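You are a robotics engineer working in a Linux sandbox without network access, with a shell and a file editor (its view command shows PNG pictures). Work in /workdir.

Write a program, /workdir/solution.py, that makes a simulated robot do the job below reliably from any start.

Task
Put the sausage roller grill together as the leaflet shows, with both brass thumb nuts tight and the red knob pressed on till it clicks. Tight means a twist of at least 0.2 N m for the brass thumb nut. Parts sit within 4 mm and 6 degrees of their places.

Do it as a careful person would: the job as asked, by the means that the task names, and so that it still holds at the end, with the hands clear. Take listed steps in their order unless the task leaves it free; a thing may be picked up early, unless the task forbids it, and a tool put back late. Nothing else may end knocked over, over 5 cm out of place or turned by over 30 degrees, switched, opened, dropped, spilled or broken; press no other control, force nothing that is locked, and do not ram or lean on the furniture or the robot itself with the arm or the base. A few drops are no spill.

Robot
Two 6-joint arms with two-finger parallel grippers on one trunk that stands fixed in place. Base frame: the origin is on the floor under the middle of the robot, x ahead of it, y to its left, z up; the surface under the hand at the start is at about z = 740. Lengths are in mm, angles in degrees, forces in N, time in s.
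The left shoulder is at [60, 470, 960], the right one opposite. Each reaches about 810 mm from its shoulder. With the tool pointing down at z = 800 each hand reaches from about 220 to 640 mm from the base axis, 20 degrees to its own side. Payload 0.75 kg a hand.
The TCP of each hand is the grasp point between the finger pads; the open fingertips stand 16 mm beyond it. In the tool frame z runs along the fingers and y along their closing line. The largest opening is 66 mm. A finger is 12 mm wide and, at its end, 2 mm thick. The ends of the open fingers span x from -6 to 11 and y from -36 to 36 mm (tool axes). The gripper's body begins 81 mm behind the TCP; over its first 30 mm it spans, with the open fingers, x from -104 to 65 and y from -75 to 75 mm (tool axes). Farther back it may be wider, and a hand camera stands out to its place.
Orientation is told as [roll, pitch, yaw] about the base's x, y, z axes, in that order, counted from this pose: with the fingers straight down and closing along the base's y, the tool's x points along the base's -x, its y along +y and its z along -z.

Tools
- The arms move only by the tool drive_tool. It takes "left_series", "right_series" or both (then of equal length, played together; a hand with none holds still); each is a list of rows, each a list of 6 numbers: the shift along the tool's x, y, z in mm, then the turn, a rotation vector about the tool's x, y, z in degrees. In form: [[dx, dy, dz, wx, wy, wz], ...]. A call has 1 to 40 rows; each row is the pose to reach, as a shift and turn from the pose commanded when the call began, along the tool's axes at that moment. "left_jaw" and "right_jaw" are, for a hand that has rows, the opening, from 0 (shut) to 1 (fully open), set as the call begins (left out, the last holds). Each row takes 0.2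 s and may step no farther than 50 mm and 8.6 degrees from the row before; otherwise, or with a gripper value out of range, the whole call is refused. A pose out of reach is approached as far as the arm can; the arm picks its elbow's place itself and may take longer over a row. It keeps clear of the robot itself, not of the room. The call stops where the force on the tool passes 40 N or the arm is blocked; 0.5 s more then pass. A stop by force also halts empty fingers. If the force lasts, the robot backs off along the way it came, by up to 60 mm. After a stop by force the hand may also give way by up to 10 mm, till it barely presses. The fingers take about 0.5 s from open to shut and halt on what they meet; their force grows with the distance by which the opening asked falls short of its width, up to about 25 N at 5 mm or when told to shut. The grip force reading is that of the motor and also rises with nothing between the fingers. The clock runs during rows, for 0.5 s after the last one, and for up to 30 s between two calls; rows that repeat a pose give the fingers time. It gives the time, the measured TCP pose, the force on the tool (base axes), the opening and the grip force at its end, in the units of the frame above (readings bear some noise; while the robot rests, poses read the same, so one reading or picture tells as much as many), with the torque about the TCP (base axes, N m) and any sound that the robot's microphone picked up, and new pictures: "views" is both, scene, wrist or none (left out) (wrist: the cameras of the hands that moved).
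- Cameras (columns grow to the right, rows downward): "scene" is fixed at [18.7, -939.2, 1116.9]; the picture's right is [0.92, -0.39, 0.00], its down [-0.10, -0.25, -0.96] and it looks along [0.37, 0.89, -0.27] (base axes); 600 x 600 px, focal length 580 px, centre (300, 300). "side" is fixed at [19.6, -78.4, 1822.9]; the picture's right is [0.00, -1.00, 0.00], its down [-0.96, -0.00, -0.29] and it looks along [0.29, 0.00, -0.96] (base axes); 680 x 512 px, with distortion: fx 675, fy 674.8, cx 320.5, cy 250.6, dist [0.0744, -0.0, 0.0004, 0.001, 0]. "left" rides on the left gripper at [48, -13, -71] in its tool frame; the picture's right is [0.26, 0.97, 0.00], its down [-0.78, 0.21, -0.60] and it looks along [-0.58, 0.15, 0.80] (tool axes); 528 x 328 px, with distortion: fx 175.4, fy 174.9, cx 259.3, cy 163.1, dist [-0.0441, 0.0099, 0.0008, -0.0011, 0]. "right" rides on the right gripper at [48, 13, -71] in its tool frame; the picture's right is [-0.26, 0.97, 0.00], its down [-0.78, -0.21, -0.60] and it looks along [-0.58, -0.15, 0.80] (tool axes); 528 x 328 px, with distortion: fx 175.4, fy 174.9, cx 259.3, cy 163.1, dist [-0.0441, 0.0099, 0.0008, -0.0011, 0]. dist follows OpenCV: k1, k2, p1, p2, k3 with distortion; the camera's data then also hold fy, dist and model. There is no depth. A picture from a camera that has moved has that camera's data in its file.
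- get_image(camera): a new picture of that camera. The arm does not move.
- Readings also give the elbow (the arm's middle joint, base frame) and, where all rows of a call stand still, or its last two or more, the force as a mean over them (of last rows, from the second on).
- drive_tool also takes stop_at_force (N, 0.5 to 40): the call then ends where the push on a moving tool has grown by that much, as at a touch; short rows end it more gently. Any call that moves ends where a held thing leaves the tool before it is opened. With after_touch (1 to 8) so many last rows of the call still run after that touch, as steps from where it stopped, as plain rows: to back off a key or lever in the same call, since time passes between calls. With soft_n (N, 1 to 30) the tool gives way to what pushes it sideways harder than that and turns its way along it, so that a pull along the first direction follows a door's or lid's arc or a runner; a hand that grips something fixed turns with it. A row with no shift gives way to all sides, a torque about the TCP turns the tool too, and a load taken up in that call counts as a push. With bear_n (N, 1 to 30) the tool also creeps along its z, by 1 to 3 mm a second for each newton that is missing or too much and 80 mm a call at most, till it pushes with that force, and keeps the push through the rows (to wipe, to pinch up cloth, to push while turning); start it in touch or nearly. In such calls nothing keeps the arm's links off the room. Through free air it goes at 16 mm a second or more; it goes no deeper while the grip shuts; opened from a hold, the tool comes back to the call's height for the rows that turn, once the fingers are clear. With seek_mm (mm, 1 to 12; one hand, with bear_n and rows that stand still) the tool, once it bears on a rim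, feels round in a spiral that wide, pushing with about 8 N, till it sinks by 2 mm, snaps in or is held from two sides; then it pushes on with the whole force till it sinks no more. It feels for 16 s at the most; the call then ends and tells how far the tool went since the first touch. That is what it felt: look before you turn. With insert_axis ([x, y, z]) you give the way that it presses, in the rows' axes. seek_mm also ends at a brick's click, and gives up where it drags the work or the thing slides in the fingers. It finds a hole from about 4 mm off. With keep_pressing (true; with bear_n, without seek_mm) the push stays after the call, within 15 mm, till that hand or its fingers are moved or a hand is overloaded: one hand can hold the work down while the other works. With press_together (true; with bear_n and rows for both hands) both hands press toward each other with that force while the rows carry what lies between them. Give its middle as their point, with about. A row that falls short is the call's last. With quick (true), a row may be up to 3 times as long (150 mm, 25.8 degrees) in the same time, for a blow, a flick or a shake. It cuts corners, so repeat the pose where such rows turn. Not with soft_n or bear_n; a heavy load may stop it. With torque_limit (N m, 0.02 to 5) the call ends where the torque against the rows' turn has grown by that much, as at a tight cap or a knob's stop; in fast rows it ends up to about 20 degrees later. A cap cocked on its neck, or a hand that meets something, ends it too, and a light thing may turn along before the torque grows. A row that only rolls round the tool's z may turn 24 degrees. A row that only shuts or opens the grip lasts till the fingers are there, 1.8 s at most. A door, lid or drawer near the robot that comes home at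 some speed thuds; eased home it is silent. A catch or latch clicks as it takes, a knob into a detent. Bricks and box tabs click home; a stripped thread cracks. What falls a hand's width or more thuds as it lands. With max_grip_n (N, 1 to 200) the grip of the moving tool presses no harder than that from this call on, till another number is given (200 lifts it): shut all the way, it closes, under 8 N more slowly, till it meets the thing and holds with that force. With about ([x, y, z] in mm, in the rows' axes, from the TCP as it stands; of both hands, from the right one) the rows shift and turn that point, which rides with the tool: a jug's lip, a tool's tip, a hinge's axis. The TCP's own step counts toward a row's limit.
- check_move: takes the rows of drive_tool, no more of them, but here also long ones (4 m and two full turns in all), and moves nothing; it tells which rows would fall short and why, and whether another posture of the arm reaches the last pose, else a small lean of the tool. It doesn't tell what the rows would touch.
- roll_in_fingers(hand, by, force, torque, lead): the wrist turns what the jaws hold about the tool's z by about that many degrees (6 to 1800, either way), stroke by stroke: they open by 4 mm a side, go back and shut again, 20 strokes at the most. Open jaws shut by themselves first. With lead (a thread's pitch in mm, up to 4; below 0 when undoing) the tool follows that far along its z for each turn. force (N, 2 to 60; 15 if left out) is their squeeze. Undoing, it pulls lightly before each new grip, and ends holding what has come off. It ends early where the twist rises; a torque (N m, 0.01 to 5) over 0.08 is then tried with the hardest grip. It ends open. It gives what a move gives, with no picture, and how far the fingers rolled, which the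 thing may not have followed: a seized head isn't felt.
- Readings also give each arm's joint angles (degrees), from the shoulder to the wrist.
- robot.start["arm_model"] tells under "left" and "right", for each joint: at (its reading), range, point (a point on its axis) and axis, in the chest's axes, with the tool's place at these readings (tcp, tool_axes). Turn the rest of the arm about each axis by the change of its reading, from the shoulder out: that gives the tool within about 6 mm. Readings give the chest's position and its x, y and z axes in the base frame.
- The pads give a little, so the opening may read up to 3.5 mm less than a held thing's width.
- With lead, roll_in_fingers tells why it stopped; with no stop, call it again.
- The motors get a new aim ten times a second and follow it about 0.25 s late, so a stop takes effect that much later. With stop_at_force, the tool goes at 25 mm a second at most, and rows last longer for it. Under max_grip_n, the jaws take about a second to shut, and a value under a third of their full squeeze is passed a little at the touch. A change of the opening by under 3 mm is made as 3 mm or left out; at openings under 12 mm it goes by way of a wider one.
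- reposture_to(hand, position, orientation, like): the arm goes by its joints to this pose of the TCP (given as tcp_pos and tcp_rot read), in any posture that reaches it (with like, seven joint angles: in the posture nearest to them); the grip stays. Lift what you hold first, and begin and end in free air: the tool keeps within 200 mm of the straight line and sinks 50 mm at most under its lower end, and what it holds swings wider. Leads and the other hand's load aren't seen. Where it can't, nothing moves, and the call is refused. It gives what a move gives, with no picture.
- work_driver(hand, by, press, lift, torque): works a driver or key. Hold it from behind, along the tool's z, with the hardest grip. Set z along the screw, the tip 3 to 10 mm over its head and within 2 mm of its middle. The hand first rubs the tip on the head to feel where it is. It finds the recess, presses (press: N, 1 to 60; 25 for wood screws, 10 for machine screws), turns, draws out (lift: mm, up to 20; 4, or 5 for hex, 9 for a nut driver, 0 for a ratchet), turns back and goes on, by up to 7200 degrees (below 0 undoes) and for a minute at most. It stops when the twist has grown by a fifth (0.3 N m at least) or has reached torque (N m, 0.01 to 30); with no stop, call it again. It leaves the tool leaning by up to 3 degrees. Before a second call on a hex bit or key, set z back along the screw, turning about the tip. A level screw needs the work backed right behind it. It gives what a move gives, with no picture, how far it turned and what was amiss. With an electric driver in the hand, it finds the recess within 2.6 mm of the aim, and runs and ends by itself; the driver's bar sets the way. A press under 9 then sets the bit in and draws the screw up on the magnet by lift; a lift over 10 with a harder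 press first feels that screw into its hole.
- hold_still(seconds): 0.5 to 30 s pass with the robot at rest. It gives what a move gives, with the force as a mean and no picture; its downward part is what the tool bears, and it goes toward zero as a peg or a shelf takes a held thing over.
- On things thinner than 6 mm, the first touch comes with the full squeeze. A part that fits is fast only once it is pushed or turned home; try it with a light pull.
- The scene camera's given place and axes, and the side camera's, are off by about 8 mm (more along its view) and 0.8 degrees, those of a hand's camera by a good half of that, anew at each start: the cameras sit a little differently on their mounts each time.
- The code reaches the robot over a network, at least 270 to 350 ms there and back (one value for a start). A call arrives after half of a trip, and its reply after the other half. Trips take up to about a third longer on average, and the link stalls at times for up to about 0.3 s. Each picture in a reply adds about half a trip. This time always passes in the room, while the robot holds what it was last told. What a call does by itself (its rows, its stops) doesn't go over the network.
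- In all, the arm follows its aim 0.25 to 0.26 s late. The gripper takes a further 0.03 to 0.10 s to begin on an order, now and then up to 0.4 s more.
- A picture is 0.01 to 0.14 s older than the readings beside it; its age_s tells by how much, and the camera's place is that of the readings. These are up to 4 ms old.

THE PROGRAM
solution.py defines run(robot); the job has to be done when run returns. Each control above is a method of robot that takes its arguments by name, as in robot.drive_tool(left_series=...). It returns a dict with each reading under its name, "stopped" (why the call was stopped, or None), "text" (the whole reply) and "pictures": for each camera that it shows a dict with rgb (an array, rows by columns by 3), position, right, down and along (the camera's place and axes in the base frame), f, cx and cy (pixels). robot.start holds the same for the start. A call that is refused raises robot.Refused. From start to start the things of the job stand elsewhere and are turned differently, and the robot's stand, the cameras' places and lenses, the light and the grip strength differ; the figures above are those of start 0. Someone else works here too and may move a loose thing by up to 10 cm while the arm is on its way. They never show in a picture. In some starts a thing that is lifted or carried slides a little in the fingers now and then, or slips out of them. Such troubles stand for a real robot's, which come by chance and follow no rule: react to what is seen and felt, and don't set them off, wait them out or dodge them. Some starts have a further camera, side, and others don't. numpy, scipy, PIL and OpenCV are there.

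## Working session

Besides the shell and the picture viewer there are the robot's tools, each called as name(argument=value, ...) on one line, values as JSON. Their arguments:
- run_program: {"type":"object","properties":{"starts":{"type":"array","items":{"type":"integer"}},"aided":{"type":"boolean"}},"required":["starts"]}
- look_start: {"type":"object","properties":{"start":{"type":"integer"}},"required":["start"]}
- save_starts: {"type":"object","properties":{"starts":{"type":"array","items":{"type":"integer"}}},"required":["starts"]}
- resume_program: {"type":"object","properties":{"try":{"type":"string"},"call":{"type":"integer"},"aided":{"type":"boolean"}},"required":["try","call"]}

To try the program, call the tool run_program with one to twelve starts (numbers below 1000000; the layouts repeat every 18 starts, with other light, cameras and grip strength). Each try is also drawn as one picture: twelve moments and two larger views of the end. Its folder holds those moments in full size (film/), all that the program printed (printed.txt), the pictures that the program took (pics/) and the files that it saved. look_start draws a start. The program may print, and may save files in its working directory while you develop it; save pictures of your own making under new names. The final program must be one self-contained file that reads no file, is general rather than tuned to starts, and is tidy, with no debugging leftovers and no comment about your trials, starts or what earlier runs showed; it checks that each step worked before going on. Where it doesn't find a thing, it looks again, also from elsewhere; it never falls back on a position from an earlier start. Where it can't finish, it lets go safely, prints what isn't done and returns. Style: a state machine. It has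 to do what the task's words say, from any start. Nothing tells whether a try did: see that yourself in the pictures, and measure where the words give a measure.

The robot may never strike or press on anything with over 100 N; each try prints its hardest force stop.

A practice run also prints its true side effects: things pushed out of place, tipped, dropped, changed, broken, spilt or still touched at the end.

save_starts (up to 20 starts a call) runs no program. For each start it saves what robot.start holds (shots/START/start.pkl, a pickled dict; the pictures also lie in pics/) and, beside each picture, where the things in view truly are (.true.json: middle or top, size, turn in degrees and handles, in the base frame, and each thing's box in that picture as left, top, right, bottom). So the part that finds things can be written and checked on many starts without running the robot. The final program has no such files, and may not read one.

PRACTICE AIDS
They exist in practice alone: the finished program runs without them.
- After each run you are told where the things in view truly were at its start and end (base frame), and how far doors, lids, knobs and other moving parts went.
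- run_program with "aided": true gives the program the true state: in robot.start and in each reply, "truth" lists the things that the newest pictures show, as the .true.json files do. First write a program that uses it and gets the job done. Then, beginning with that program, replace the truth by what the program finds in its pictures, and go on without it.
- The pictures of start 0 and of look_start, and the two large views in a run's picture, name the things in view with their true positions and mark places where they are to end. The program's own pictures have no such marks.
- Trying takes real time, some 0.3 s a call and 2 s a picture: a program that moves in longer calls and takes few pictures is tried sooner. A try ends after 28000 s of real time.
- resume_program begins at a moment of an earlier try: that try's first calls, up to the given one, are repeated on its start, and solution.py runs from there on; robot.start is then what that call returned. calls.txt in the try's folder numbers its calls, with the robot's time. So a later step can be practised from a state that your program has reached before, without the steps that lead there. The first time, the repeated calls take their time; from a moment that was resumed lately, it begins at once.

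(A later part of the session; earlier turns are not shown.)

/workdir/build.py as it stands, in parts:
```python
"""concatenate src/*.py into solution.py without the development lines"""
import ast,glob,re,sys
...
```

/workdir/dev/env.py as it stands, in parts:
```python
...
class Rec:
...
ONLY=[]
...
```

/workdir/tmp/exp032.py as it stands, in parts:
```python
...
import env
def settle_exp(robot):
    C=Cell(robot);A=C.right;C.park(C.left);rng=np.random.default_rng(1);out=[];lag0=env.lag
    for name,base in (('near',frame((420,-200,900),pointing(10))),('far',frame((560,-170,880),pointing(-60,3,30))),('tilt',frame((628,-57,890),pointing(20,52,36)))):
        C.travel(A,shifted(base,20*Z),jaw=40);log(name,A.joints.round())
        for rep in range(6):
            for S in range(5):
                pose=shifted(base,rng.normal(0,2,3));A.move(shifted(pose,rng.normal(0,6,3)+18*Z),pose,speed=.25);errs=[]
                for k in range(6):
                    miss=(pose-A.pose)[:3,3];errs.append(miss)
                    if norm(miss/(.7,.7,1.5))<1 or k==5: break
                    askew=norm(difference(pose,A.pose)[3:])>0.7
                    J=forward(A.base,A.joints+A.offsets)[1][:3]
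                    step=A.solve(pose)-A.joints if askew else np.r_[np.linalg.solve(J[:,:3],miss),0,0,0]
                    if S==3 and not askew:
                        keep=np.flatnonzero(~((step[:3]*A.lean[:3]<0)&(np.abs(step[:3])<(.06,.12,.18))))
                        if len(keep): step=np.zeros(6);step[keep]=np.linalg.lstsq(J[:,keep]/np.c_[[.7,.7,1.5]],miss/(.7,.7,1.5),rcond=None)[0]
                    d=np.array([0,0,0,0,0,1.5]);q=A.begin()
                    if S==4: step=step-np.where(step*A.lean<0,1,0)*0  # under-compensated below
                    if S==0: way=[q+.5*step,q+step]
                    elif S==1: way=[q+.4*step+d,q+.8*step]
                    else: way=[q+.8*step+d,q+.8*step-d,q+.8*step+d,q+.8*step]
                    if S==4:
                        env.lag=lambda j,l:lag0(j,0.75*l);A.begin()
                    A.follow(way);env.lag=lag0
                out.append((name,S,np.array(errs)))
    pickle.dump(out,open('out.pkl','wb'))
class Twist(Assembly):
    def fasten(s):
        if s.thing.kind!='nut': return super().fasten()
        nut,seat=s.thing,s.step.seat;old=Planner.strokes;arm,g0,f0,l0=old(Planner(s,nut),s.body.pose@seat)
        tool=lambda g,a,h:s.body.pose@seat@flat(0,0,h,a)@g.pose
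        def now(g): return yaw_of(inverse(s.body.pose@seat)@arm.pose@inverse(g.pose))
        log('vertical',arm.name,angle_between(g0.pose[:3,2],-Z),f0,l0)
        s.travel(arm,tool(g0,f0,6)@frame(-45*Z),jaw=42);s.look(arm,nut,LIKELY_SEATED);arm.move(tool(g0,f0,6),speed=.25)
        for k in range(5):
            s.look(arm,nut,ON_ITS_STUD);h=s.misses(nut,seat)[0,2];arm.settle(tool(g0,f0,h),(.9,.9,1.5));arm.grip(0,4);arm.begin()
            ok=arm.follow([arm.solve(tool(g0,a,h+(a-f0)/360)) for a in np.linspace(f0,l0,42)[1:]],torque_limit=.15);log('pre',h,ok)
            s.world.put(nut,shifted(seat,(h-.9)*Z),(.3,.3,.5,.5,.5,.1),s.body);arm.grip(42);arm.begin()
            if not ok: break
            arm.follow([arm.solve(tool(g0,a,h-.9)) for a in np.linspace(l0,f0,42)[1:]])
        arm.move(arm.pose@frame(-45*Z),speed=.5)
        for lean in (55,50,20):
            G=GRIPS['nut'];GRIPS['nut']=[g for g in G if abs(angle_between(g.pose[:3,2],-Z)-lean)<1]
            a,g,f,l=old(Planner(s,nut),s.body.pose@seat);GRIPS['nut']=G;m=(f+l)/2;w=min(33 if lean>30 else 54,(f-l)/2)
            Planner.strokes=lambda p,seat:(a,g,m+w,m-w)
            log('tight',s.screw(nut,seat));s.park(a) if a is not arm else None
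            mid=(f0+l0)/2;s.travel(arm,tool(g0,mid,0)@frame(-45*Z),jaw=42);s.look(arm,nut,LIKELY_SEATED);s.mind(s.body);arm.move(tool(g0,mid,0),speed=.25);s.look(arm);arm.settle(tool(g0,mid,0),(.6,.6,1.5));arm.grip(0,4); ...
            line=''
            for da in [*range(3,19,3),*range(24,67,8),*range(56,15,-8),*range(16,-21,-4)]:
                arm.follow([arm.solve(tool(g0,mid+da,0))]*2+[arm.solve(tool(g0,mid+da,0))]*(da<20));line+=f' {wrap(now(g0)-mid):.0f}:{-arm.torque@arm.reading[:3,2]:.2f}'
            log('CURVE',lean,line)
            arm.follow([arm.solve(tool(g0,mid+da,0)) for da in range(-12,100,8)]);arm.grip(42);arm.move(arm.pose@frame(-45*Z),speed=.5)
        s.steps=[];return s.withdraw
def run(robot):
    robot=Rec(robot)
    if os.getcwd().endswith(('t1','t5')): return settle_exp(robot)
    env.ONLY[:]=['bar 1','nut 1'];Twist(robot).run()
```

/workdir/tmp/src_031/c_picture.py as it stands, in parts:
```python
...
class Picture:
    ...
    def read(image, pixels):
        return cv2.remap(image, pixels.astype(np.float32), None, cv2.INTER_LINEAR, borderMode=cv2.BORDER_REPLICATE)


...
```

```bash
cd /workdir; cat src/j_fitting.py src/k_machine.py
```

```text
# ---------------------------------------------------------------- fitting parts to the body

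# For each kind: the room to lift it, the spare opening to let it go, the heights of the rims that it has to pass, the points
# on it that have to be in line there, their play along the body's axes, and how loosely the part lies once it is let go.
Fit = collections.namedtuple("Fit", "lift spare rims points play loose")
FITS = {"pan": Fit(70, 6, (WALL_TOP, LIP_TOP), rectangle((94, 77)), (1.6, 1.0, 3.0), (2, 1, 0, 0, 0, 0.4)),
        "roller": Fit(42, 4, (WALL_TOP + 10.5,), (-78 * Y, 78 * Y), (1.8, 0.7, 3.0), (0.5, 0.5, 0, 0, 0, 0)),
        "bar": Fit(32, 8, (STUD_TOP, PIN_TOP), (-STUD_X * X, STUD_X * X), (0.8, 0.8, 3.0), (0.3, 0.3, 0, 0, 0, 0)),
        "nut": Fit(14, 8, (STUD_TOP,), (0 * X,), (0.6, 0.6, 2.2), (0, 0, 1.5, 1, 1, 0)),
        "knob": Fit(18, 7, (SPINDLE[2],), (0 * X,), (0.6, 0.6, 2.2), (0, 0, 2.5, 1, 1, 0))}
NUDGES = [0 * X, 0 * X] + [heading(angle) for angle in (90, 270, 0, 180)]
ON_ITS_STUD = Doubt([(0.1, 0.1, 0.8, 0.2, 0.2, 0)], 0.3, 0.0)
PITCH, THREAD = 1.0, 6.5
SNUG, FIRM, TIGHT, FORCED_TURN = 0.15, 0.26, 0.36, 90


class Fitter(Handler):
    """Lowers parts into their places, and makes them fast."""

    def tool_for(self, thing, place):
        """The pose of the tool that has the part in it at a place on the body."""
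        return self.body.pose @ place @ inverse(thing.local)

    def misses(self, thing, place):
        """How far the part's leading points are from where they would be at a place, along the body's axes."""
        points = FITS[thing.kind].points
        return apply(inverse(self.body.pose) @ thing.pose, points) - apply(place, points)

    def sits(self, thing, place, within):
        """Whether a part is within so much of a place on the body, whichever way round it lies."""
        if thing.kind != "roller" and angle_between(thing.pose[:3, 2], self.body.pose[:3, 2]) > 5:
            return False
        return any((np.abs(self.misses(thing, place @ symmetry)) < within).all() for symmetry in SYMMETRIES[thing.kind])

    def arrive(self, thing, place):
        """Brings the held part to a pose high over the body, and sees the body past it."""
        arm = thing.holder
        self.travel(arm, self.tool_for(thing, place))
        self.check_load(thing)
        self.mind(self.body)
        aside = 25 * unit(arm.pose[:3, 1] * (1, 1, 0))
        for side in (1, -1):
            pose = shifted(self.tool_for(thing, place), side * aside + 8 * Z)
            if self.body.seen < 45 and arm.margin(pose) > 12:
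                arm.move(pose, speed=0.5)
                self.look(arm)
                self.mind(self.body)
                log('  aside', side, f'{self.body.agreement:.2f}/{self.body.seen:.0f}')

    def steer(self, thing, place):
        """Brings the held part to a pose over the body, by sight."""
        arm, fit = thing.holder, FITS[thing.kind]
        arm.move(self.tool_for(thing, place), speed=0.25)
        for _ in range(3):
            arm.settle(self.tool_for(thing, place), fit.play, apply(thing.local, fit.points), self.body.pose[:3, :3], 4)
            self.check_load(thing)
            self.mind(self.body)
            log('  steer', self.misses(thing, place).round(1).tolist(), f'{self.body.agreement:.2f}/{self.body.seen:.0f}')
            if np.linalg.norm(self.misses(thing, place) / fit.play, axis=1).max() < 1.6:
                return

    def pass_rim(self, thing, stance, rim):
        """Lowers the held part past a rim. Where it lands on it, feels around for the way in, then tries a little aside."""
        arm, place, height = stance.arm, stance.place, rim - stance.place[2, 3]
        for nudge in NUDGES:
            tool, swung = self.tool_for(thing, place), norm(turn_vector(thing.local @ stance.grip.pose))
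            if swung > 22 or arm.margin(tool) < 0 or self.clearance(arm, tool, arm.opening, [thing]) < -2.5:
                raise Trouble(f"the {thing.kind} lies too badly in the fingers")
            self.steer(thing, shifted(place, nudge + (height + 3.5) * Z))
            below = self.tool_for(thing, shifted(place, nudge + max(height - 8, min(height - 6.5, -1.5)) * Z))
            for width, deeper in ((1, 0), (2, 4)):
                arm.wiggle(shifted(below, -deeper * Z), width)
                self.check_load(thing)
                log('  lowered', (self.misses(thing, place) - height * Z).round(1).tolist(), arm.force)
                if self.misses(thing, place)[:, 2].max() < height - 2.5:
                    return
            arm.move(shifted(arm.pose, (height + 6 - self.misses(thing, place)[:, 2].min()) * Z), speed=0.25)
        raise Trouble(f"the {thing.kind} would not go in")

    def insert(self, thing, stance):
        """Brings the held part to the stance's place on the body and lets it go there."""
        arm, fit, place = thing.holder, FITS[thing.kind], stance.place
        self.attempt = arm, self.body.pose @ place @ stance.grip.pose
        self.arrive(thing, shifted(place, (fit.rims[0] + 26 - place[2, 3]) * Z))
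        for rim in fit.rims:
            if rim != LIP_TOP or place[0, 3] > -8:
                self.pass_rim(thing, stance, rim)
        while (height := self.misses(thing, place)[:, 2].max()) > 1.5:
            arm.wiggle(self.tool_for(thing, shifted(place, max(height - 16, -1) * Z)), 0.5, rows=8)
            log('  down', self.misses(thing, place).round(1).tolist(), arm.force)
            if self.misses(thing, place)[:, 2].max() > height - 1.5:
                break
        self.let_go(thing, gape(stance.grip, fit.spare), self.body)
        self.world.put(thing, place, fit.loose, self.body)
        return self.look(arm, thing, LIKELY_SEATED)

    def poke(self, thing, pose):
        """Brings the shut fingers to where they can push a part, and gives the arm."""
        planner = Planner(self, thing)
        stance = planner.best(planner.offers(POKES[thing.kind]), pose, 10)
        if not stance.arm:
            raise Trouble(f"the {thing.kind} cannot be reached for pushing")
        arm, tool = stance.arm, inverse(pose) @ stance.place @ stance.grip.pose
        log('poke', arm.name, angle_between(stance.grip.pose[:3, 2], -Z), stance.grip.pose[:3, 3])
        self.travel(arm, thing.pose @ tool @ frame(-STANDOFF * Z), jaw=0)
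        self.look(arm)
        arm.move(thing.pose @ tool, speed=0.25)
        arm.settle(thing.pose @ tool, within=(1.2, 1.2, 1.5))
        return arm

    def slide_home(self, pan, seat):
        """Pushes the pan along the bay up to the lip."""
        arm, ahead = self.poke(pan, self.body.pose @ seat), self.body.pose[:3, 0]
        gaps = (gap_between(arm.outfit(shifted(arm.pose, step * ahead)), [(pan.shape, pan.pose)]) for step in range(30))
        free = next((step for step, gap in enumerate(gaps) if gap < 0.5), 0)
        start, way = arm.pose, -self.misses(pan, seat)[:, 0].mean()
        arm.move(shifted(start, (free + way - 1) * ahead), speed=0.15)
        log('  pushed', free, way, (arm.pose - start)[:3, 3] @ ahead, arm.force)
        arm.bear(4, ahead, rows=8)
        pushed = np.clip((arm.pose - start)[:3, 3] @ ahead - free, 0, way)
        log('  pushed', free, way, (arm.pose - start)[:3, 3] @ ahead, arm.force)
        arm.move(shifted(arm.pose, -7 * ahead), shifted(arm.pose, -7 * ahead) @ frame(-STANDOFF * Z), speed=0.5)
        self.world.put(pan, shifted(pan.local, pushed * X), FITS["pan"].loose, self.body)
        self.look(arm, pan, LIKELY_SEATED)

    def press(self, knob):
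        """Presses the knob down with the fingertips, and tells whether it has clicked or bears the hardest push."""
        arm = self.poke(knob, knob.pose)
        before, way = arm.pose, arm.gives_way(-Z)
        for push in (24, 27, 30):
            arm.bear(push * -way[2], way, rows=16)
            log('  pressed', way.round(2), difference(arm.pose, before).round(1), arm.force, arm.sounds)
            if self.clicked() or norm((arm.pose - before)[:2, 3]) > 9:
                break
        borne = arm.force[2]
        arm.move(shifted(arm.pose, 6 * Z), before @ frame(-STANDOFF * Z), speed=0.5)
        self.world.loosen(knob, FITS["knob"].loose)
        self.look(arm, knob, LIKELY_SEATED)
        return self.clicked() or borne > 25

    def clicked(self):
        return any(re.search("snap|click", sound) for sound in self.sounds)

    def screw(self, nut, seat):
        """Turns a nut down its stud, stroke by stroke, and tells whether it got tight.

        An upright hand feels the twist. A leaning one cannot, so it turns the resisting nut on till the pads slip.
        """
        arm, grip, first, last = Planner(self, nut).strokes(self.body.pose @ seat)
        log('strokes', arm.name, angle_between(grip.pose[:3, 2], -Z), first, last)

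        def tool(angle, height):
            return self.body.pose @ seat @ flat(0, 0, height, angle) @ grip.pose

        def angle_now():
            middle = (first + last) / 2
            return middle + wrap(yaw_of(inverse(tool(middle, 0) @ inverse(grip.pose)) @ arm.pose @ inverse(grip.pose)))

        def arc(end, height, lead=0.0):
            arm.begin()
            angles = np.linspace(angle_now(), end, int(abs(end - angle_now()) / 8) + 2)
            return [arm.solve(tool(angle, height + lead * (angle - angles[0]) / 360)) for angle in angles[1:]]

        def tighten(height):
            """Turns on in small steps for as long as the nut resists, and tells whether it is tight."""
            twists = []
            for angle in np.arange(angle_now() - 4, last - 1, -4):
                arm.follow([arm.solve(tool(angle, height))] * 2)
                twists.append(arm.torque @ arm.reading[:3, 2] / grip.pose[2, 2])
                log(f'    tighten {angle:.0f}', difference(arm.pose, tool(angle, height)).round(1), arm.force, arm.torque, round(twists[-1], 2), arm.opening)
                if twists[-1] > TIGHT or sum(twist > FIRM for twist in twists) > 2:
                    return True
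                if len(twists) > 2 and max(twists[-3:]) < 0.7 * SNUG:
                    break
            return False

        self.attempt = arm, tool(first, THREAD)
        self.travel(arm, tool(first, THREAD) @ frame(-STANDOFF * Z), jaw=NUT_GAPE)
        self.look(arm, nut, LIKELY_SEATED)
        self.mind(self.body)
        arm.move(tool(first, self.misses(nut, seat)[0, 2]), speed=0.25)
        turned, forced, tight = 0, 0, False
        while not tight and turned < 360 * (THREAD / PITCH + 3):
            if not (self.look(arm, nut, ON_ITS_STUD) or self.world.track(arm, self.body, LIKELY_UNMOVED)):
                raise Trouble("the nut is no longer between the fingers")
            height = float(np.clip(self.misses(nut, seat)[0, 2], 0, THREAD + 2))
            arm.settle(tool(first, height), within=(0.9, 0.9, 1.5))
            log('  at', difference(arm.pose, tool(first, height)).round(1))
            if norm((arm.pose - tool(first, height))[:3, 3]) > 3.5:
                raise Trouble("the fingers did not get to the nut")
            arm.grip(0, rows=4)
            if abs(arm.opening - grip.width) > 3:
                raise Trouble("the grip on the nut missed")
            resists = not arm.follow(arc(last, height, PITCH), torque_limit=SNUG)
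            log(f'  stroke h {height:.1f} {nut.agreement:.2f} w {arm.opening} to {angle_now():.0f}', difference(arm.pose, tool(angle_now(), height))[:3].round(1), arm.force, arm.torque, round(arm.torque @ arm.reading[:3, 2] / grip.pose[2, 2], 2))
            if resists and angle_between(grip.pose[:3, 2], -Z) < 8:
                tight = tighten(height)
            elif resists and height < 2.5:
                further = np.clip(angle_now() - last, 0, FORCED_TURN / 2)
                arm.follow(arc(angle_now() - further, height))
                forced += further
                tight = forced > FORCED_TURN
                log(f'    forced {forced:.0f}', difference(arm.pose, tool(angle_now(), height)).round(1), arm.force, arm.torque, arm.opening)
            turned += first - last
            height = max(0, height - PITCH * (first - angle_now()) / 360)
            self.world.put(nut, shifted(seat, height * Z), (0.3, 0.3, 0.5, 0.5, 0.5, 0.1), self.body)
            arm.grip(NUT_GAPE)
            if not tight:
                arm.follow(arc(first, height))
        arm.move(arm.pose @ frame(-STANDOFF * Z), speed=0.5)
        self.look(arm, nut, LIKELY_SEATED)
        return tight


# ---------------------------------------------------------------- the state machine

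# A step of the leaflet: the part's seat on the body, the (cost, shift) pairs at which it may be let go,
# and how far from its seat, along the body's axes, a part may be that only needs pushing or turning home.
Step = collections.namedtuple("Step", "name kind seat releases slack")
KNOB_SEAT, SEATED, MOST_TRIES = 61.5, (3.0, 3.0, 2.8), 8


def leaflet(back_first):
    pan = frame((-1, BAY_MIDDLE, BAY_FLOOR))
    yield Step("the pan", "pan", pan, ((0, -1.5 * X), (1.5, -10 * X), (2.5, -42 * X)), (70, 5, 4))
    for number, x in enumerate(SLOTS[::-1] if back_first else SLOTS, 1):
        yield Step(f"roller {number}", "roller", frame((x, BAY_MIDDLE, SLOT_BOTTOM + PIN_RADIUS)), ((0, 0 * X),), SEATED)
    for number, y in enumerate(WALLS, 1):
        yield Step(f"bar {number}", "bar", frame((0, y, WALL_TOP)), ((0, 0 * X),), SEATED)
    for number, y in enumerate(WALLS, 1):
        yield Step(f"nut {number}", "nut", frame((-STUD_X, y, WALL_TOP + BAR_HEIGHT)), ((0, THREAD * Z),), (2.5, 2.5, 10.5))
    yield Step("the knob", "knob", frame((*SPINDLE[:2], KNOB_SEAT)), ((0, 1.5 * Z), (2, 7.5 * Z)), (2.5, 2.5, 10))


class Assembly(Fitter):
    """Each state is a method that gives the next state."""

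    def __init__(self, robot):
        super().__init__(robot)
        self.refused, self.steps, self.fitted = robot.Refused, list(leaflet(True)), []
        self.thing, self.stance, self.trouble = None, None, None
        self.tries, self.detours = 0, 0

    @property
    def step(self):
        return self.steps[0]

    def run(self):
        state = self.take_stock
        while state:
            log('==', state.__name__, self.steps[:1] and self.step.name, self.left.reply['t'], 'call', self.left.robot.n)
            try:
                state = state()
            except (Trouble, self.refused) as trouble:
                print(f"Trouble in {state.__name__}: {trouble}")
                log(f"TROUBLE in {state.__name__}: {trouble}")
                self.trouble, self.tries = trouble, self.tries + 1
                self.failures += [self.attempt] if self.attempt else []
                self.attempt = None
                save(self.left.robot, f'trouble{self.left.robot.n}', self)
                state = self.recover if self.tries < MOST_TRIES else self.withdraw if self.tries < MOST_TRIES + 3 else self.report

    def take_stock(self):
        self.survey()
        self.steps = list(leaflet(self.body.pose[:2, 0] @ (1, 0.5) > 0))
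        if ONLY: self.steps = [s for s in self.steps if s.name in ONLY or s.kind in ONLY]
        return self.choose

    def choose(self):
        """Takes on the next step, with the nearest part that can be brought to its place."""
        self.thing, self.attempt, self.failures, self.tries, self.detours = None, None, [], 0, 0
        if self.steps: save(self.left.robot, self.step.name.replace(' ', ''), self)
        return self.fetch if self.steps else self.withdraw

    def fetch(self):
        fit, seat = FITS[self.step.kind], self.body.pose @ self.step.seat
        loose = [thing for thing in self.world.all(self.step.kind) if thing not in self.fitted]
        goals = [(cost, self.body.pose @ shifted(self.step.seat, shift)) for cost, shift in self.step.releases]
        for self.thing in sorted(loose, key=lambda thing: (thing is not self.thing, norm(thing.position - seat[:3, 3]))):
            if not self.thing.known:
                self.locate(self.thing)
            plan = Planner(self, self.thing).plan(goals, fit.lift, fit.spare, 3 + 8 * self.detours)
            if plan and (plan[-1] or self.detours < MOST_TRIES):
                break
        else:
            raise Trouble(f"no way was found to bring {self.step.name} to its place")
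        pick, *changes, place = plan
        log('plan', [(s.arm.name[0], round(angle_between((s.place @ s.grip.pose)[:3, 2], -Z)), s.grip.pose[:3, 3].round().tolist()) for s in plan if s])
        self.stance = place and place._replace(place=inverse(self.body.pose) @ place.place)
        self.pick(self.thing, pick)
        if not place:
            self.detours += 1
            self.put_down(self.thing, *changes)
            return self.fetch
        if changes:
            self.hand_over(self.thing, *changes)
        return self.fit

    def fit(self):
        thing = self.thing
        self.sounds.clear()
        seen = self.insert(thing, self.stance)
        log('  released', seen, self.misses(thing, self.stance.place).round(1).tolist())
        if not (seen and self.sits(thing, self.step.seat, self.step.slack)):
            self.confirm(thing, LIKELY_SEATED)
            log('  confirmed', self.misses(thing, self.stance.place).round(1).tolist())
            if not self.sits(thing, self.step.seat, self.step.slack):
                raise Trouble(f"{self.step.name} is not in its place")
        save(self.left.robot, self.step.name.replace(' ', '') + 'in', self)
        return self.fasten

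    def fasten(self):
        thing, seat = self.thing, self.step.seat
        if thing.kind == "pan" and not self.sits(thing, seat, (2.5, 5, 4)):
            self.slide_home(thing, seat)
        if thing.kind == "nut" and not self.screw(thing, seat):
            raise Trouble(f"{self.step.name} did not get tight")
        if thing.kind == "knob" and not self.press(thing):
            raise Trouble("the knob did not click")
        return self.check

    def check(self):
        thing, seat = self.thing, self.step.seat
        if not self.sits(thing, seat, SEATED):
            self.confirm(thing, LIKELY_SEATED)
        log('  checked', (thing.local[:3, 3] - seat[:3, 3]).round(1))
        if not self.sits(thing, seat, SEATED):
            raise Trouble(f"{self.step.name} is not home")
        print(f"Done: {self.steps.pop(0).name}")
        self.fitted.append(thing)
        return self.choose

    def free_hands(self):
        """Gets both hands clear, and puts down what one still carries."""
        for arm in self.arms:
            load = self.load(arm)
            if load and (isinstance(self.trouble, Dropped) or arm.opening < arm.gripped - 5):
                self.world.attach(load, None)
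                load.known = False
        for arm in sorted(self.arms, key=lambda arm: bool(self.load(arm))):
            self.back_off(arm)
            load = self.load(arm)
            if load:
                self.put_down(load, Planner(self, load).set_aside(arm))

    def recover(self):
        """After a trouble: sees anew where the body and the part are, and goes on from there."""
        self.free_hands()
        if not all(thing.met for thing in self.world.things):
            return self.take_stock
        self.confirm(self.body)
        if not self.thing:
            return self.fetch if self.steps else self.withdraw
        if self.thing.holder is self.cradle:
            self.confirm(self.cradle)
        self.confirm(self.thing, LIKELY_SEATED if self.thing.holder is self.body else MAY_HAVE_MOVED)
        if self.sits(self.thing, self.step.seat, self.step.slack):
            self.world.attach(self.thing, self.body)
            return self.fasten
        return self.fetch

    def withdraw(self):
        if self.steps:
            self.free_hands()
        for arm in self.arms:
            self.park(arm)
        return self.report

    def report(self):
        print("Not done: " + ", ".join(step.name for step in self.steps) if self.steps else "The grill is put together.")


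def run(robot):
    Assembly(robot).run()
```

```bash
cd /workdir; python - <<'E'
s=open('tmp/exp032.py').read()
a=s.index('def settle_exp');b=s.index('class Twist')
s=s[:a]+s[b:]
s=s[:s.index('def run(robot)')]+'''def run(robot):
    if not os.getcwd().endswith(('t34','t20')): return env.run(robot)
    robot=Rec(robot);env.save=lambda *a:None
    env.ONLY[:]=['bar 1','nut 1'];Twist(robot).run()
'''
open('solution.py','w').write(s)
E
cp solution.py tmp/exp033.py; rm -rf tmp/src_033; cp -r src tmp/src_033; cat src/g_cell.py src/i_handling.py
```

```text
# ---------------------------------------------------------------- looking and travelling

KINDS = ["board", "cradle", "body", "pan", "bar", "bar", "knob", "nut", "nut"] + ["roller"] * 5
TRAVEL_FLOOR = BOARD_TOP + 165
CLOSE_LOOK = {"body": 320, "cradle": 360, "pan": 320, "roller": 280, "bar": 300, "nut": 170, "knob": 190}
IN_CRADLE = (0.5, 2, 0.3, 0.3, 0.3, 0.5)
SIGHT = unit([-0.19, 0, 1])
VIEW_SPOTS = [(-20, 0), (-20, 280), (-50, -330), (-140, -110), (90, -380), (-140, 140), (-150, -440), (100, -140), (100, 140),
              (-150, 420), (30, -530), (100, 420)]


class Cell:
    """Both arms in the world that they know."""

    def __init__(self, robot):
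        self.sounds = []
        self.left, self.right = self.arms = Arm(robot, "left", self.sounds), Arm(robot, "right", self.sounds)
        self.left.partner, self.right.partner = self.right, self.left
        self.world, self.looker, self.attempt, self.failures = World(self.arms, KINDS), None, None, []
        self.board, self.cradle, self.body = (self.world.all(kind)[0] for kind in ("board", "cradle", "body"))
        for arm in self.arms:
            self.world.find_fingers(arm)

    def load(self, arm):
        return next((thing for thing in self.world.things if thing.holder is arm), None)

    def clearance(self, arm, pose, opening, ignore=()):
        """The least gap that the hand would leave to the things around it."""
        others = [(thing.shape, thing.pose) for thing in self.world.known() if thing not in ignore and thing.holder is not arm]
        return gap_between(arm.outfit(pose, opening), others + [(ROOM, self.board.pose)] * self.board.known)

    def travel(self, arm, pose, alone=False, **options):
        """Goes up, over everything on the board, and down to a pose."""
        def raised(pose):
            load = [(thing.shape, pose @ thing.local) for thing in self.world.things if thing.holder is arm]
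            lowest = min(apply(place, shape.skin)[:, 2].min() for shape, place in arm.outfit(pose) + load)
            return shifted(pose, max(0.0, TRAVEL_FLOOR - lowest) * Z)

        if not alone and norm((arm.partner.pose - pose)[:2, 3]) < 340:
            self.park(arm.partner)
        way = [arm.begin()]
        for goal, straight in ((raised(arm.pose), True), (raised(pose), False), (pose, True)):
            if norm(difference(goal, arm.placed(way[-1]))) > 0.5:
                leg = arm.route(way[-1], goal, straight)
                way += leg if straight else [np.clip(arm.solve(raised(arm.placed(joints))), *JOINT_RANGE.T) for joints in leg]
        arm.follow(way[1:], **options)

    def park(self, arm):
        pose = frame((330, 420 * arm.side, 1040), pointing(-15 * arm.side))
        if norm((arm.pose - pose)[:3, 3]) > 40:
            self.travel(arm, pose, alone=True)

    def viewpoint(self, arm, target, distance):
        """A pose, as steep as may be, from which a target shows clear of the fingers."""
        away = target - arm.shoulder[:3, 3]
        ways = sorted(itertools.product(range(-4, 57, 4), (1, 0.85, 0.7)), key=lambda way: way[0] - 100 * way[1])
        for tilt, share in ways:
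            rotation = pointing(-15 * arm.side, tilt, np.arctan2(away[1], away[0]) / RAD)
            pose = frame(target - rotation @ (share * distance * SIGHT + arm.mount[:3, 3]), rotation)
            if arm.margin(pose) > 8 and self.clearance(arm, pose, OPEN) > 15:
                return pose
        return None

    def look(self, arm, thing=None, doubt=UNMOVED):
        """Takes a picture, and tells whether a part that may have moved was seen in it."""
        self.looker = arm
        arm.take_picture()
        self.world.observe(arm, thing)
        for t in self.world.known():  # DEV
            if thing not in (t, t.holder) and t.seen > 25 and t.agreement < 0.33: log(f'      ODD {t.kind} {t.agreement:.2f}/{t.seen:.0f}')
        return thing is None or self.world.track(arm, thing, doubt)

    def mind(self, thing):
        """Follows the body or the cradle where it no longer fits the newest picture."""
        if thing.seen > 40 and thing.agreement < 0.45:
            if not self.world.track(self.looker, thing, LIKELY_UNMOVED) or thing.agreement < LIKELY_UNMOVED.needed:
                raise Trouble(f"the {thing.kind} has been moved")

    def view(self, target, distance, *sought):
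        """Looks at a place from above with the free hand that is nearer, and tells whether that worked."""
        for arm in sorted(self.arms, key=lambda arm: norm(arm.shoulder[:3, 3] - target) + 30 * arm.side):
            pose = None if self.load(arm) else self.viewpoint(arm, target, distance)
            if pose is not None:
                self.travel(arm, pose, jaw=OPEN)
                return self.look(arm, *sought)
        return False

    def find_board(self):
        """Has each hand in turn look over the whole board, which shows how its arm is set."""
        for arm in (self.right, self.left):
            for x, y, tilt in itertools.product((260, 320), (170, 280, 60), (6, 13)):
                self.travel(arm, frame((x, y * arm.side, 1100), pointing(-15 * arm.side, tilt)), jaw=OPEN)
                if self.board.known:
                    if self.look(arm, self.board, UNMOVED._replace(needed=0.58)):
                        break
                elif self.look(arm) and self.world.find(arm, self.board):
                    break
            else:
                raise Trouble("the board was not found")

    def spot(self, thing):
        """Looks for a part in the newest picture, and makes sure of it from right above."""
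        if not self.world.find(self.looker, thing):
            return False
        thing.known = False
        log('    spotted', thing.kind, thing.middle.round(), f'{thing.agreement:.2f}/{thing.seen:.0f}')
        return self.view(thing.middle, CLOSE_LOOK[thing.kind]) and self.world.find(self.looker, thing)

    def locate(self, thing):
        """Looks for a part all over the board, beginning where it was last."""
        spots = [apply(self.board.pose, (x, y, 0)) for x, y in VIEW_SPOTS]
        if thing.met:
            last = np.r_[thing.middle[:2], BOARD_TOP]
            spots = [last] + sorted(spots, key=lambda spot: norm(spot - last))
        thing.known, thing.local, thing.holder = False, thing.pose, None
        fresh = norm(difference(self.looker.reading, self.looker.seen_from)) < 1
        if fresh and thing is not self.body and self.spot(thing):
            return
        for distance, spot in itertools.product((370, 260), spots):
            if self.view(spot, distance) and self.spot(thing):
                return
        raise Trouble(f"the {thing.kind} was not found")

    def confirm(self, thing, doubt=MAY_HAVE_MOVED):
        """Sees whether a part is still about where it was, and looks for it if not."""
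        if not (thing.known and self.view(thing.middle, CLOSE_LOOK[thing.kind], thing, doubt._replace(needed=0.45))):
            self.locate(thing)

    def survey(self):
        self.find_board()
        for roller, seat in zip(self.world.all("roller"), SEATS):
            self.world.put(roller, seat, IN_CRADLE, self.cradle)
        for thing in self.world.things:
            if not thing.known:
                self.locate(thing)
                log('  located', thing.kind, thing.middle.round(), round(yaw_of(thing.pose)), round(angle_between(thing.pose[:3, 2], Z)), f'{thing.agreement:.2f}/{thing.seen:.0f}')


# ---------------------------------------------------------------- picking up, passing on and putting down

IN_HAND = np.array([1.0, 0.3, 1.0, 0.7, 2.0, 0.7])


class Handler(Cell):
    """Takes parts up, and changes the grip on them."""

    def close_in(self, thing, stance):
        """From the standoff: brings the open fingers round a part and shuts them on it."""
        arm, grip = stance.arm, stance.grip
        arm.move(*(thing.pose @ grip.pose @ frame(-back * Z) for back in (STANDOFF - 8, 14)), speed=0.5)
        if not self.look(arm, thing):
            raise Trouble(f"the {thing.kind} is no longer between the fingers")
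        arm.move(thing.pose @ grip.pose, speed=0.15)
        arm.settle(thing.pose @ grip.pose, within=(0.9, 0.9, 1.5))
        tool = inverse(thing.pose) @ arm.pose
        if norm((tool - grip.pose)[:3, 3]) > 4:
            raise Trouble(f"the fingers did not get to the {thing.kind}")
        arm.grip(0, rows=4)
        log('  gripped', thing.kind, arm.opening, difference(tool, grip.pose).round(1))
        if not -4 < arm.opening - grip.width < 2.5:
            raise Trouble(f"the grip on the {thing.kind} missed")
        closing, arm.gripped = grip.pose[:3, 1], arm.opening
        tool = frame(tool[:3, 3] - closing * (closing @ (tool - grip.pose)[:3, 3]), swing(tool[:3, 1], closing) @ tool[:3, :3])
        self.world.put(thing, inverse(tool), IN_HAND, arm)

    def pick(self, thing, stance):
        arm, grip = stance.arm, stance.grip
        thing.local = thing.local @ inverse(thing.pose) @ stance.place
        self.attempt = arm, stance.place @ grip.pose
        self.travel(arm, stance.place @ grip.pose @ frame(-STANDOFF * Z), jaw=gape(grip, PICK_SPARE))
        if not self.look(arm, thing, MAY_HAVE_MOVED):
            raise Trouble(f"the {thing.kind} has been moved")
        if self.clearance(arm, thing.pose @ grip.pose, gape(grip, PICK_SPARE), [thing]) < -2:
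            raise Trouble(f"there is no room for the fingers at the {thing.kind}")
        self.close_in(thing, stance)
        arm.move(shifted(arm.pose, PICK_LIFT * Z), speed=0.4)
        self.check_load(thing)

    def check_load(self, thing):
        """Sees how a part lies in the fingers by now."""
        arm = thing.holder
        if arm.opening < arm.gripped - 5:
            raise Dropped(f"the {thing.kind} is no longer in the fingers")
        if not self.look(arm, thing, MAY_HAVE_SLID):
            raise Trouble(f"the {thing.kind} has shifted in the fingers")

    def let_go(self, thing, opening, holder=None):
        """Opens the fingers, wider than asked where there is room, and draws them back."""
        arm = thing.holder
        self.world.attach(thing, holder)
        roomy = [wider for wider in opening + np.array([4, 9, 14]) if self.clearance(arm, arm.pose, wider, [thing]) > 2.5]
        arm.grip(max(roomy, default=opening))
        arm.move(arm.pose @ frame(-STANDOFF * Z), speed=0.5)

    def hand_over(self, thing, give, take):
        giver, taker = give.arm, take.arm
        held, wanted = give.place @ inverse(thing.local), take.place @ take.grip.pose
        self.travel(taker, shifted(wanted @ frame(-80 * Z), 90 * taker.side * Y), alone=True, jaw=take.grip.width + 24)
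        self.travel(giver, shifted(held, 70 * giver.side * Y), alone=True)
        giver.move(held)
        self.check_load(thing)
        thing.local = thing.local @ inverse(give.place) @ take.place
        if gap_between(giver.outfit(), taker.outfit(thing.pose @ take.grip.pose)) < 2:
            raise Trouble(f"the {thing.kind} has slid too far to be passed on")
        taker.move(thing.pose @ take.grip.pose @ frame(-80 * Z), thing.pose @ take.grip.pose @ frame(-STANDOFF * Z))
        if not self.look(taker, thing, MAY_HAVE_SLID):
            raise Trouble(f"the {thing.kind} was not seen in the other hand")
        self.close_in(thing, take)
        giver.grip(give.grip.width + 16)
        giver.move(giver.pose @ frame(-70 * Z), shifted(giver.pose @ frame(-80 * Z), 90 * giver.side * Y))
        self.check_load(thing)
        self.park(giver)

    def put_down(self, thing, stance):
        arm, tool = stance.arm, stance.place @ stance.grip.pose
        lowest = apply(tool @ thing.local, thing.shape.skin)[:, 2].min()
        self.travel(arm, shifted(tool, max(BOARD_TOP + 25 - lowest, 10) * Z))
        if self.look(arm, thing, MAY_HAVE_SLID) and norm(difference(tool @ thing.local, stance.place)[3:]) < 8:
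            tool = stance.place @ inverse(thing.local)
        if arm.move(shifted(tool, -1 * Z), speed=0.15, stop_at_force=25):
            arm.settle(tool, within=(1.5, 1.5, 1.5), tries=3)
        place = shifted(stance.place, (arm.pose - tool)[:3, 3] * (1, 1, 0))
        self.let_go(thing, gape(stance.grip, 12))
        self.world.put(thing, place, resting(2, 1.5))
        if not self.look(arm, thing, MAY_HAVE_MOVED):
            self.locate(thing)

    def back_off(self, arm):
        """Opens a hand that carries nothing, and draws it back from whatever it is at."""
        if not self.load(arm):
            if arm.opening > 5:
                arm.grip(min(arm.opening + 8, OPEN))
            arm.move(arm.pose @ frame(-STANDOFF * Z), speed=0.5)
```

run_program(starts=[34,20,64,21,63,50])

```text
start 34: the program ran to its end; ended at 1644 s after 935 calls; force stops 4, the hardest at 40 N; side effects: none; picture: runs/033_start34/film.png
truly, at the start (base frame, mm): roller grill body middle [534.0, -161.0, 818.0], turned -93.0 degrees; grease pan middle [548.0, -395.0, 762.0], turned -90.0 degrees; steel roller middle [395.0, 115.0, 774.0], turned -90.0 degrees; steel roller middle [453.0, 115.0, 774.0], turned -90.0 degrees; steel roller middle [511.0, 115.0, 774.0], turned -90.0 degrees; steel roller middle [569.0, 115.0, 774.0], turned -90.0 degrees; steel roller middle [627.0, 115.0, 774.0], turned -90.0 degrees; black keeper bar middle [550.0, -512.0, 757.0], turned -90.0 degrees; black keeper bar middle [550.0, -562.0, 757.0], turned -90.0 degrees; brass thumb nut middle [341.0, -169.0, 752.0], turned -151.0 degrees; brass thumb nut middle [376.0, -427.0, 760.0], turned -146.0 degrees; red heat knob middle [365.0, -501.0, 763.0], turned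 44.0 degrees; blue prep board middle [510.0, -160.0, 746.0], turned -90.0 degrees; roller cradle middle [510.0, 115.0, 764.0], turned -90.0 degrees
truly, at the end (base frame, mm): roller grill body middle [535.0, -173.0, 818.0], turned -86.0 degrees; grease pan middle [564.0, -387.0, 762.0], turned -90.0 degrees; steel roller middle [406.0, 122.0, 774.0], turned -90.0 degrees; steel roller middle [464.0, 122.0, 774.0], turned -90.0 degrees; steel roller middle [522.0, 123.0, 774.0], turned -90.0 degrees; steel roller middle [580.0, 123.0, 774.0], turned -90.0 degrees; steel roller middle [638.0, 124.0, 774.0], turned -90.0 degrees; black keeper bar middle [539.0, -226.0, 865.0], turned -86.0 degrees; black keeper bar middle [567.0, -554.0, 757.0], turned -90.0 degrees; brass thumb nut middle [448.0, -231.0, 879.0], turned 92.0 degrees; brass thumb nut middle [392.0, -420.0, 760.0], turned -146.0 degrees; red heat knob middle [381.0, -494.0, 763.0], turned 45.0 degrees; blue prep board middle [524.0, -152.0, 746.0], turned -90.0 degrees; roller cradle middle [521.0, 123.0, 764.0], turned -90.0 degrees
Done: bar 1
Trouble in fasten: stopped in row 11 (right hand): the held thing left the tool; the commanded pose is now the measured one
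Trouble in fasten: stopped in row 2 (right hand): the held thing left the tool; the commanded pose is now the measured one
Trouble in fasten: stopped in row 14 (right hand): the force on the tool passed its limit at 40 N (the readings are from after the stop); the commanded pose is now the measured one
Trouble in fasten: stopped in row 2 (right hand): the force on the tool passed its limit at 40 N (the readings are from after the stop); the commanded pose is now the measured one
Trouble in fasten: stopped in row 3 (right hand): the held thing left the tool; the commanded pose is now the measured one
Trouble in fasten: stopped in row 13 (right hand): the force on the tool passed its limit at 40 N (the readings are from after the stop); the commanded pose is now the measured one
Trouble in fasten: stopped in row 2 (right hand): the held thing left the tool; the commanded pose is now the measured one
Trouble in fasten: stopped in row 13 (right hand): the force on the tool passed its limit at 40 N (the readings are from after the stop); the commanded pose is now the measured one
Not done: nut 1

start 20: the program ran to its end; ended at 1473 s after 869 calls; force stops 1, the hardest at 40 N; side effects: none; picture: runs/033_start20/film.png
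truly, at the start (base frame, mm): roller grill body middle [470.0, -111.0, 818.0], turned -90.0 degrees; grease pan middle [498.0, -345.0, 762.0], turned -90.0 degrees; steel roller middle [345.0, 165.0, 774.0], turned -90.0 degrees; steel roller middle [403.0, 165.0, 774.0], turned -90.0 degrees; steel roller middle [461.0, 165.0, 774.0], turned -90.0 degrees; steel roller middle [519.0, 165.0, 774.0], turned -90.0 degrees; steel roller middle [577.0, 165.0, 774.0], turned -90.0 degrees; black keeper bar middle [500.0, -462.0, 757.0], turned -90.0 degrees; black keeper bar middle [500.0, -512.0, 757.0], turned -90.0 degrees; brass thumb nut middle [290.0, -43.0, 752.0], turned -127.0 degrees; brass thumb nut middle [317.0, -406.0, 760.0], turned 131.0 degrees; red heat knob middle [348.0, -477.0, 763.0], turned -113.0 degrees; blue prep board middle [460.0, -110.0, 746.0], turned -90.0 degrees; roller cradle middle [460.0, 165.0, 764.0], turned -90.0 degrees; roller grill leaflet middle [762.0, -121.0, 873.0], turned -90.0 degrees
truly, at the end (base frame, mm): roller grill body middle [469.0, -106.0, 818.0], turned -91.0 degrees; grease pan middle [500.0, -343.0, 762.0], turned -90.0 degrees; steel roller middle [347.0, 167.0, 774.0], turned -90.0 degrees; steel roller middle [405.0, 167.0, 774.0], turned -90.0 degrees; steel roller middle [463.0, 167.0, 774.0], turned -90.0 degrees; steel roller middle [521.0, 167.0, 774.0], turned -90.0 degrees; steel roller middle [579.0, 167.0, 774.0], turned -90.0 degrees; black keeper bar middle [467.0, -159.0, 865.0], turned -91.0 degrees; black keeper bar middle [502.0, -510.0, 757.0], turned -90.0 degrees; brass thumb nut middle [378.0, -156.0, 879.0], turned -142.0 degrees; brass thumb nut middle [319.0, -403.0, 760.0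], turned 131.0 degrees; red heat knob middle [350.0, -475.0, 763.0], turned -113.0 degrees; roller cradle middle [462.0, 167.0, 764.0], turned -90.0 degrees
Done: bar 1
Trouble in fasten: stopped in row 2 (right hand): the held thing left the tool; the commanded pose is now the measured one
Trouble in fasten: stopped in row 2 (right hand): the held thing left the tool; the commanded pose is now the measured one
Trouble in fasten: stopped in row 14 (right hand): the force on the tool passed its limit at 40 N (the readings are from after the stop); the commanded pose is now the measured one
Trouble in fasten: stopped in row 3 (right hand): the held thing left the tool; the commanded pose is now the measured one
Trouble in fasten: stopped in row 2 (right hand): the held thing left the tool; the commanded pose is now the measured one
Trouble in fasten: stopped in row 2 (right hand): the held thing left the tool; the commanded pose is now the measured one
Trouble in fasten: stopped in row 2 (right hand): the held thing left the tool; the commanded pose is now the measured one
Trouble in fasten: stopped in row 2 (right hand): the held thing left the tool; the commanded pose is now the measured one
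Not done: nut 1

start 64: the program ran to its end; ended at 1808 s after 897 calls; force stops 0; side effects: none; picture: runs/033_start64/film.png
truly, at the start (base frame, mm): roller grill body middle [533.0, -95.0, 818.0], turned 80.0 degrees; grease pan middle [549.0, -346.0, 762.0], turned -90.0 degrees; steel roller middle [392.0, 163.0, 774.0], turned -90.0 degrees; steel roller middle [450.0, 163.0, 774.0], turned -90.0 degrees; steel roller middle [508.0, 164.0, 774.0], turned -90.0 degrees; steel roller middle [566.0, 164.0, 774.0], turned -90.0 degrees; steel roller middle [624.0, 165.0, 774.0], turned -90.0 degrees; black keeper bar middle [552.0, -463.0, 757.0], turned -90.0 degrees; black keeper bar middle [553.0, -513.0, 757.0], turned -90.0 degrees; brass thumb nut middle [381.0, 9.0, 760.0], turned 5.0 degrees; brass thumb nut middle [405.0, -506.0, 760.0], turned -64.0 degrees; red heat knob middle [390.0, -377.0, 763.0], turned 43.0 degrees; blue prep board middle [509.0, -111.0, 746.0], turned -90.0 degrees; roller cradle middle [507.0, 164.0, 764.0], turned -90.0 degrees
truly, at the end (base frame, mm): roller grill body middle [504.0, -73.0, 818.0], turned 82.0 degrees; grease pan middle [513.0, -107.0, 808.0], turned 82.0 degrees; steel roller middle [467.0, -101.0, 836.0], turned 82.0 degrees; steel roller middle [500.0, -106.0, 836.0], turned 82.0 degrees; steel roller middle [532.0, -109.0, 836.0], turned -98.0 degrees; steel roller middle [565.0, -113.0, 836.0], turned -98.0 degrees; steel roller middle [435.0, -97.0, 836.0], turned 82.0 degrees; black keeper bar middle [510.0, -21.0, 865.0], turned -98.0 degrees; black keeper bar middle [487.0, -190.0, 865.0], turned -98.0 degrees; brass thumb nut middle [600.0, -34.0, 879.0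], turned -45.0 degrees; brass thumb nut middle [577.0, -202.0, 879.0], turned -63.0 degrees; red heat knob middle [561.0, 14.0, 826.0], turned 55.0 degrees; roller cradle middle [468.0, 184.0, 764.0], turned -87.0 degrees
Done: the pan
Done: roller 1
Done: roller 2
Done: roller 3
Done: roller 4
Done: roller 5
Done: bar 1
Done: bar 2
Trouble in fasten: the fingers did not get to the nut
Done: nut 1
Trouble in fetch: the nut is no longer between the fingers
Done: nut 2
Done: the knob
The grill is put together.

start 21: the program ran to its end; ended at 1116 s after 508 calls; force stops 0; side effects: none; picture: runs/033_start21/film.png
truly, at the start (base frame, mm): roller grill body middle [466.0, -63.0, 818.0], turned -91.0 degrees; grease pan middle [490.0, -298.0, 762.0], turned -91.0 degrees; steel roller middle [345.0, 215.0, 774.0], turned -91.0 degrees; steel roller middle [403.0, 214.0, 774.0], turned -91.0 degrees; steel roller middle [461.0, 213.0, 774.0], turned -91.0 degrees; steel roller middle [519.0, 212.0, 774.0], turned -91.0 degrees; steel roller middle [577.0, 211.0, 774.0], turned -91.0 degrees; black keeper bar middle [450.0, -419.0, 757.0], turned 87.0 degrees; black keeper bar middle [489.0, -465.0, 757.0], turned -91.0 degrees; brass thumb nut middle [282.0, -82.0, 753.0], turned 88.0 degrees; brass thumb nut middle [333.0, -320.0, 760.0], turned -91.0 degrees; red heat knob middle [331.0, -369.0, 763.0], turned -16.0 degrees; roller cradle middle [460.0, 213.0, 764.0], turned -91.0 degrees; blue prep board middle [456.0, -62.0, 746.0], turned -91.0 degrees
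truly, at the end (base frame, mm): roller grill body middle [465.0, -63.0, 818.0], turned -91.0 degrees; grease pan middle [452.0, -31.0, 808.0], turned -91.0 degrees; steel roller middle [434.0, -31.0, 836.0], turned -91.0 degrees; steel roller middle [466.0, -29.0, 836.0], turned -91.0 degrees; steel roller middle [500.0, -30.0, 836.0], turned -91.0 degrees; steel roller middle [533.0, -32.0, 836.0], turned -91.0 degrees; steel roller middle [401.0, -29.0, 836.0], turned -91.0 degrees; black keeper bar middle [464.0, -115.0, 865.0], turned 89.0 degrees; black keeper bar middle [468.0, 54.0, 865.0], turned -91.0 degrees; brass thumb nut middle [375.0, -114.0, 879.0], turned 157.0 degrees; brass thumb nut middle [377.0, 56.0, 879.0], turned -146.0 degrees; red heat knob middle [419.0, -156.0, 826.0], turned 53.0 degrees; roller cradle middle [459.0, 213.0, 764.0], turned -91.0 degrees
Done: the pan
Done: roller 1
Done: roller 2
Done: roller 3
Done: roller 4
Done: roller 5
Done: bar 1
Done: bar 2
Done: nut 1
Done: nut 2
Done: the knob
The grill is put together.

start 63: the program ran to its end; ended at 1240 s after 571 calls; force stops 0; side effects: none; picture: runs/033_start63/film.png
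truly, at the start (base frame, mm): roller grill body middle [520.0, -11.0, 818.0], turned -90.0 degrees; grease pan middle [548.0, -245.0, 762.0], turned -90.0 degrees; steel roller middle [395.0, 265.0, 774.0], turned -90.0 degrees; steel roller middle [453.0, 265.0, 774.0], turned -90.0 degrees; steel roller middle [511.0, 265.0, 774.0], turned -90.0 degrees; steel roller middle [569.0, 265.0, 774.0], turned -90.0 degrees; steel roller middle [627.0, 265.0, 774.0], turned -90.0 degrees; black keeper bar middle [550.0, -362.0, 757.0], turned -90.0 degrees; black keeper bar middle [550.0, -412.0, 757.0], turned -90.0 degrees; brass thumb nut middle [377.0, -103.0, 760.0], turned -84.0 degrees; brass thumb nut middle [374.0, -342.0, 760.0], turned -152.0 degrees; red heat knob middle [407.0, -406.0, 763.0], turned -86.0 degrees; blue prep board middle [510.0, -10.0, 746.0], turned -90.0 degrees; roller cradle middle [510.0, 265.0, 764.0], turned -90.0 degrees
truly, at the end (base frame, mm): roller grill body middle [520.0, -11.0, 818.0], turned -90.0 degrees; grease pan middle [507.0, 21.0, 808.0], turned -90.0 degrees; steel roller middle [488.0, 23.0, 836.0], turned -90.0 degrees; steel roller middle [521.0, 21.0, 836.0], turned -90.0 degrees; steel roller middle [553.0, 23.0, 836.0], turned -90.0 degrees; steel roller middle [587.0, 20.0, 836.0], turned -90.0 degrees; steel roller middle [455.0, 20.0, 836.0], turned 90.0 degrees; black keeper bar middle [519.0, -63.0, 865.0], turned -90.0 degrees; black keeper bar middle [520.0, 106.0, 865.0], turned 90.0 degrees; brass thumb nut middle [430.0, -63.0, 879.0], turned -41.0 degrees; brass thumb nut middle [430.0, 107.0, 879.0], turned -135.0 degrees; red heat knob middle [475.0, -105.0, 826.0], turned -12.0 degrees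; roller cradle middle [510.0, 265.0, 764.0], turned -90.0 degrees
Done: the pan
Done: roller 1
Trouble in fetch: the fingers did not get to the roller
Done: roller 2
Done: roller 3
Done: roller 4
Trouble in fit: the body has been moved
Done: roller 5
Trouble in fetch: the bar has been moved
Done: bar 1
Done: bar 2
Done: nut 1
Done: nut 2
Done: the knob
The grill is put together.

start 50: the program ran to its end; ended at 1608 s after 764 calls; force stops 0; side effects: none; picture: runs/033_start50/film.png
truly, at the start (base frame, mm): roller grill body middle [478.0, -78.0, 818.0], turned 11.0 degrees; grease pan middle [498.0, -345.0, 762.0], turned -90.0 degrees; steel roller middle [345.0, 165.0, 774.0], turned -90.0 degrees; steel roller middle [403.0, 165.0, 774.0], turned -90.0 degrees; steel roller middle [461.0, 165.0, 774.0], turned -90.0 degrees; steel roller middle [519.0, 165.0, 774.0], turned -90.0 degrees; steel roller middle [577.0, 165.0, 774.0], turned -90.0 degrees; black keeper bar middle [500.0, -462.0, 757.0], turned -90.0 degrees; black keeper bar middle [500.0, -512.0, 757.0], turned -90.0 degrees; brass thumb nut middle [306.0, -284.0, 760.0], turned 27.0 degrees; brass thumb nut middle [342.0, -370.0, 760.0], turned -90.0 degrees; red heat knob middle [345.0, -445.0, 763.0], turned -90.0 degrees; blue prep board middle [460.0, -110.0, 746.0], turned -90.0 degrees; roller cradle middle [460.0, 165.0, 764.0], turned -90.0 degrees
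truly, at the end (base frame, mm): roller grill body middle [469.0, -85.0, 818.0], turned 10.0 degrees; grease pan middle [440.0, -103.0, 808.0], turned 9.0 degrees; steel roller middle [442.0, -122.0, 836.0], turned -170.0 degrees; steel roller middle [432.0, -57.0, 836.0], turned -170.0 degrees; steel roller middle [425.0, -26.0, 836.0], turned -170.0 degrees; steel roller middle [436.0, -89.0, 836.0], turned -170.0 degrees; steel roller middle [447.0, -155.0, 836.0], turned 10.0 degrees; black keeper bar middle [519.0, -75.0, 865.0], turned 10.0 degrees; black keeper bar middle [352.0, -105.0, 865.0], turned 10.0 degrees; brass thumb nut middle [535.0, -165.0, 879.0], turned -77.0 degrees; brass thumb nut middle [368.0, -193.0, 879.0], turned -88.0 degrees; red heat knob middle [569.0, -113.0, 827.0], turned -139.0 degrees; roller cradle middle [454.0, 160.0, 764.0], turned -90.0 degrees; blue prep board middle [451.0, -115.0, 746.0], turned -91.0 degrees
Done: the pan
Trouble in fetch: stopped in row 3 (left hand): the held thing left the tool; the commanded pose is now the measured one
Trouble in recover: the roller was not found
Done: roller 1
Done: roller 2
Done: roller 3
Done: roller 4
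Done: roller 5
Done: bar 1
Trouble in fetch: the bar has been moved
Done: bar 2
Done: nut 1
Done: nut 2
Trouble in fit: the body has been moved
Done: the knob
The grill is put together.
```

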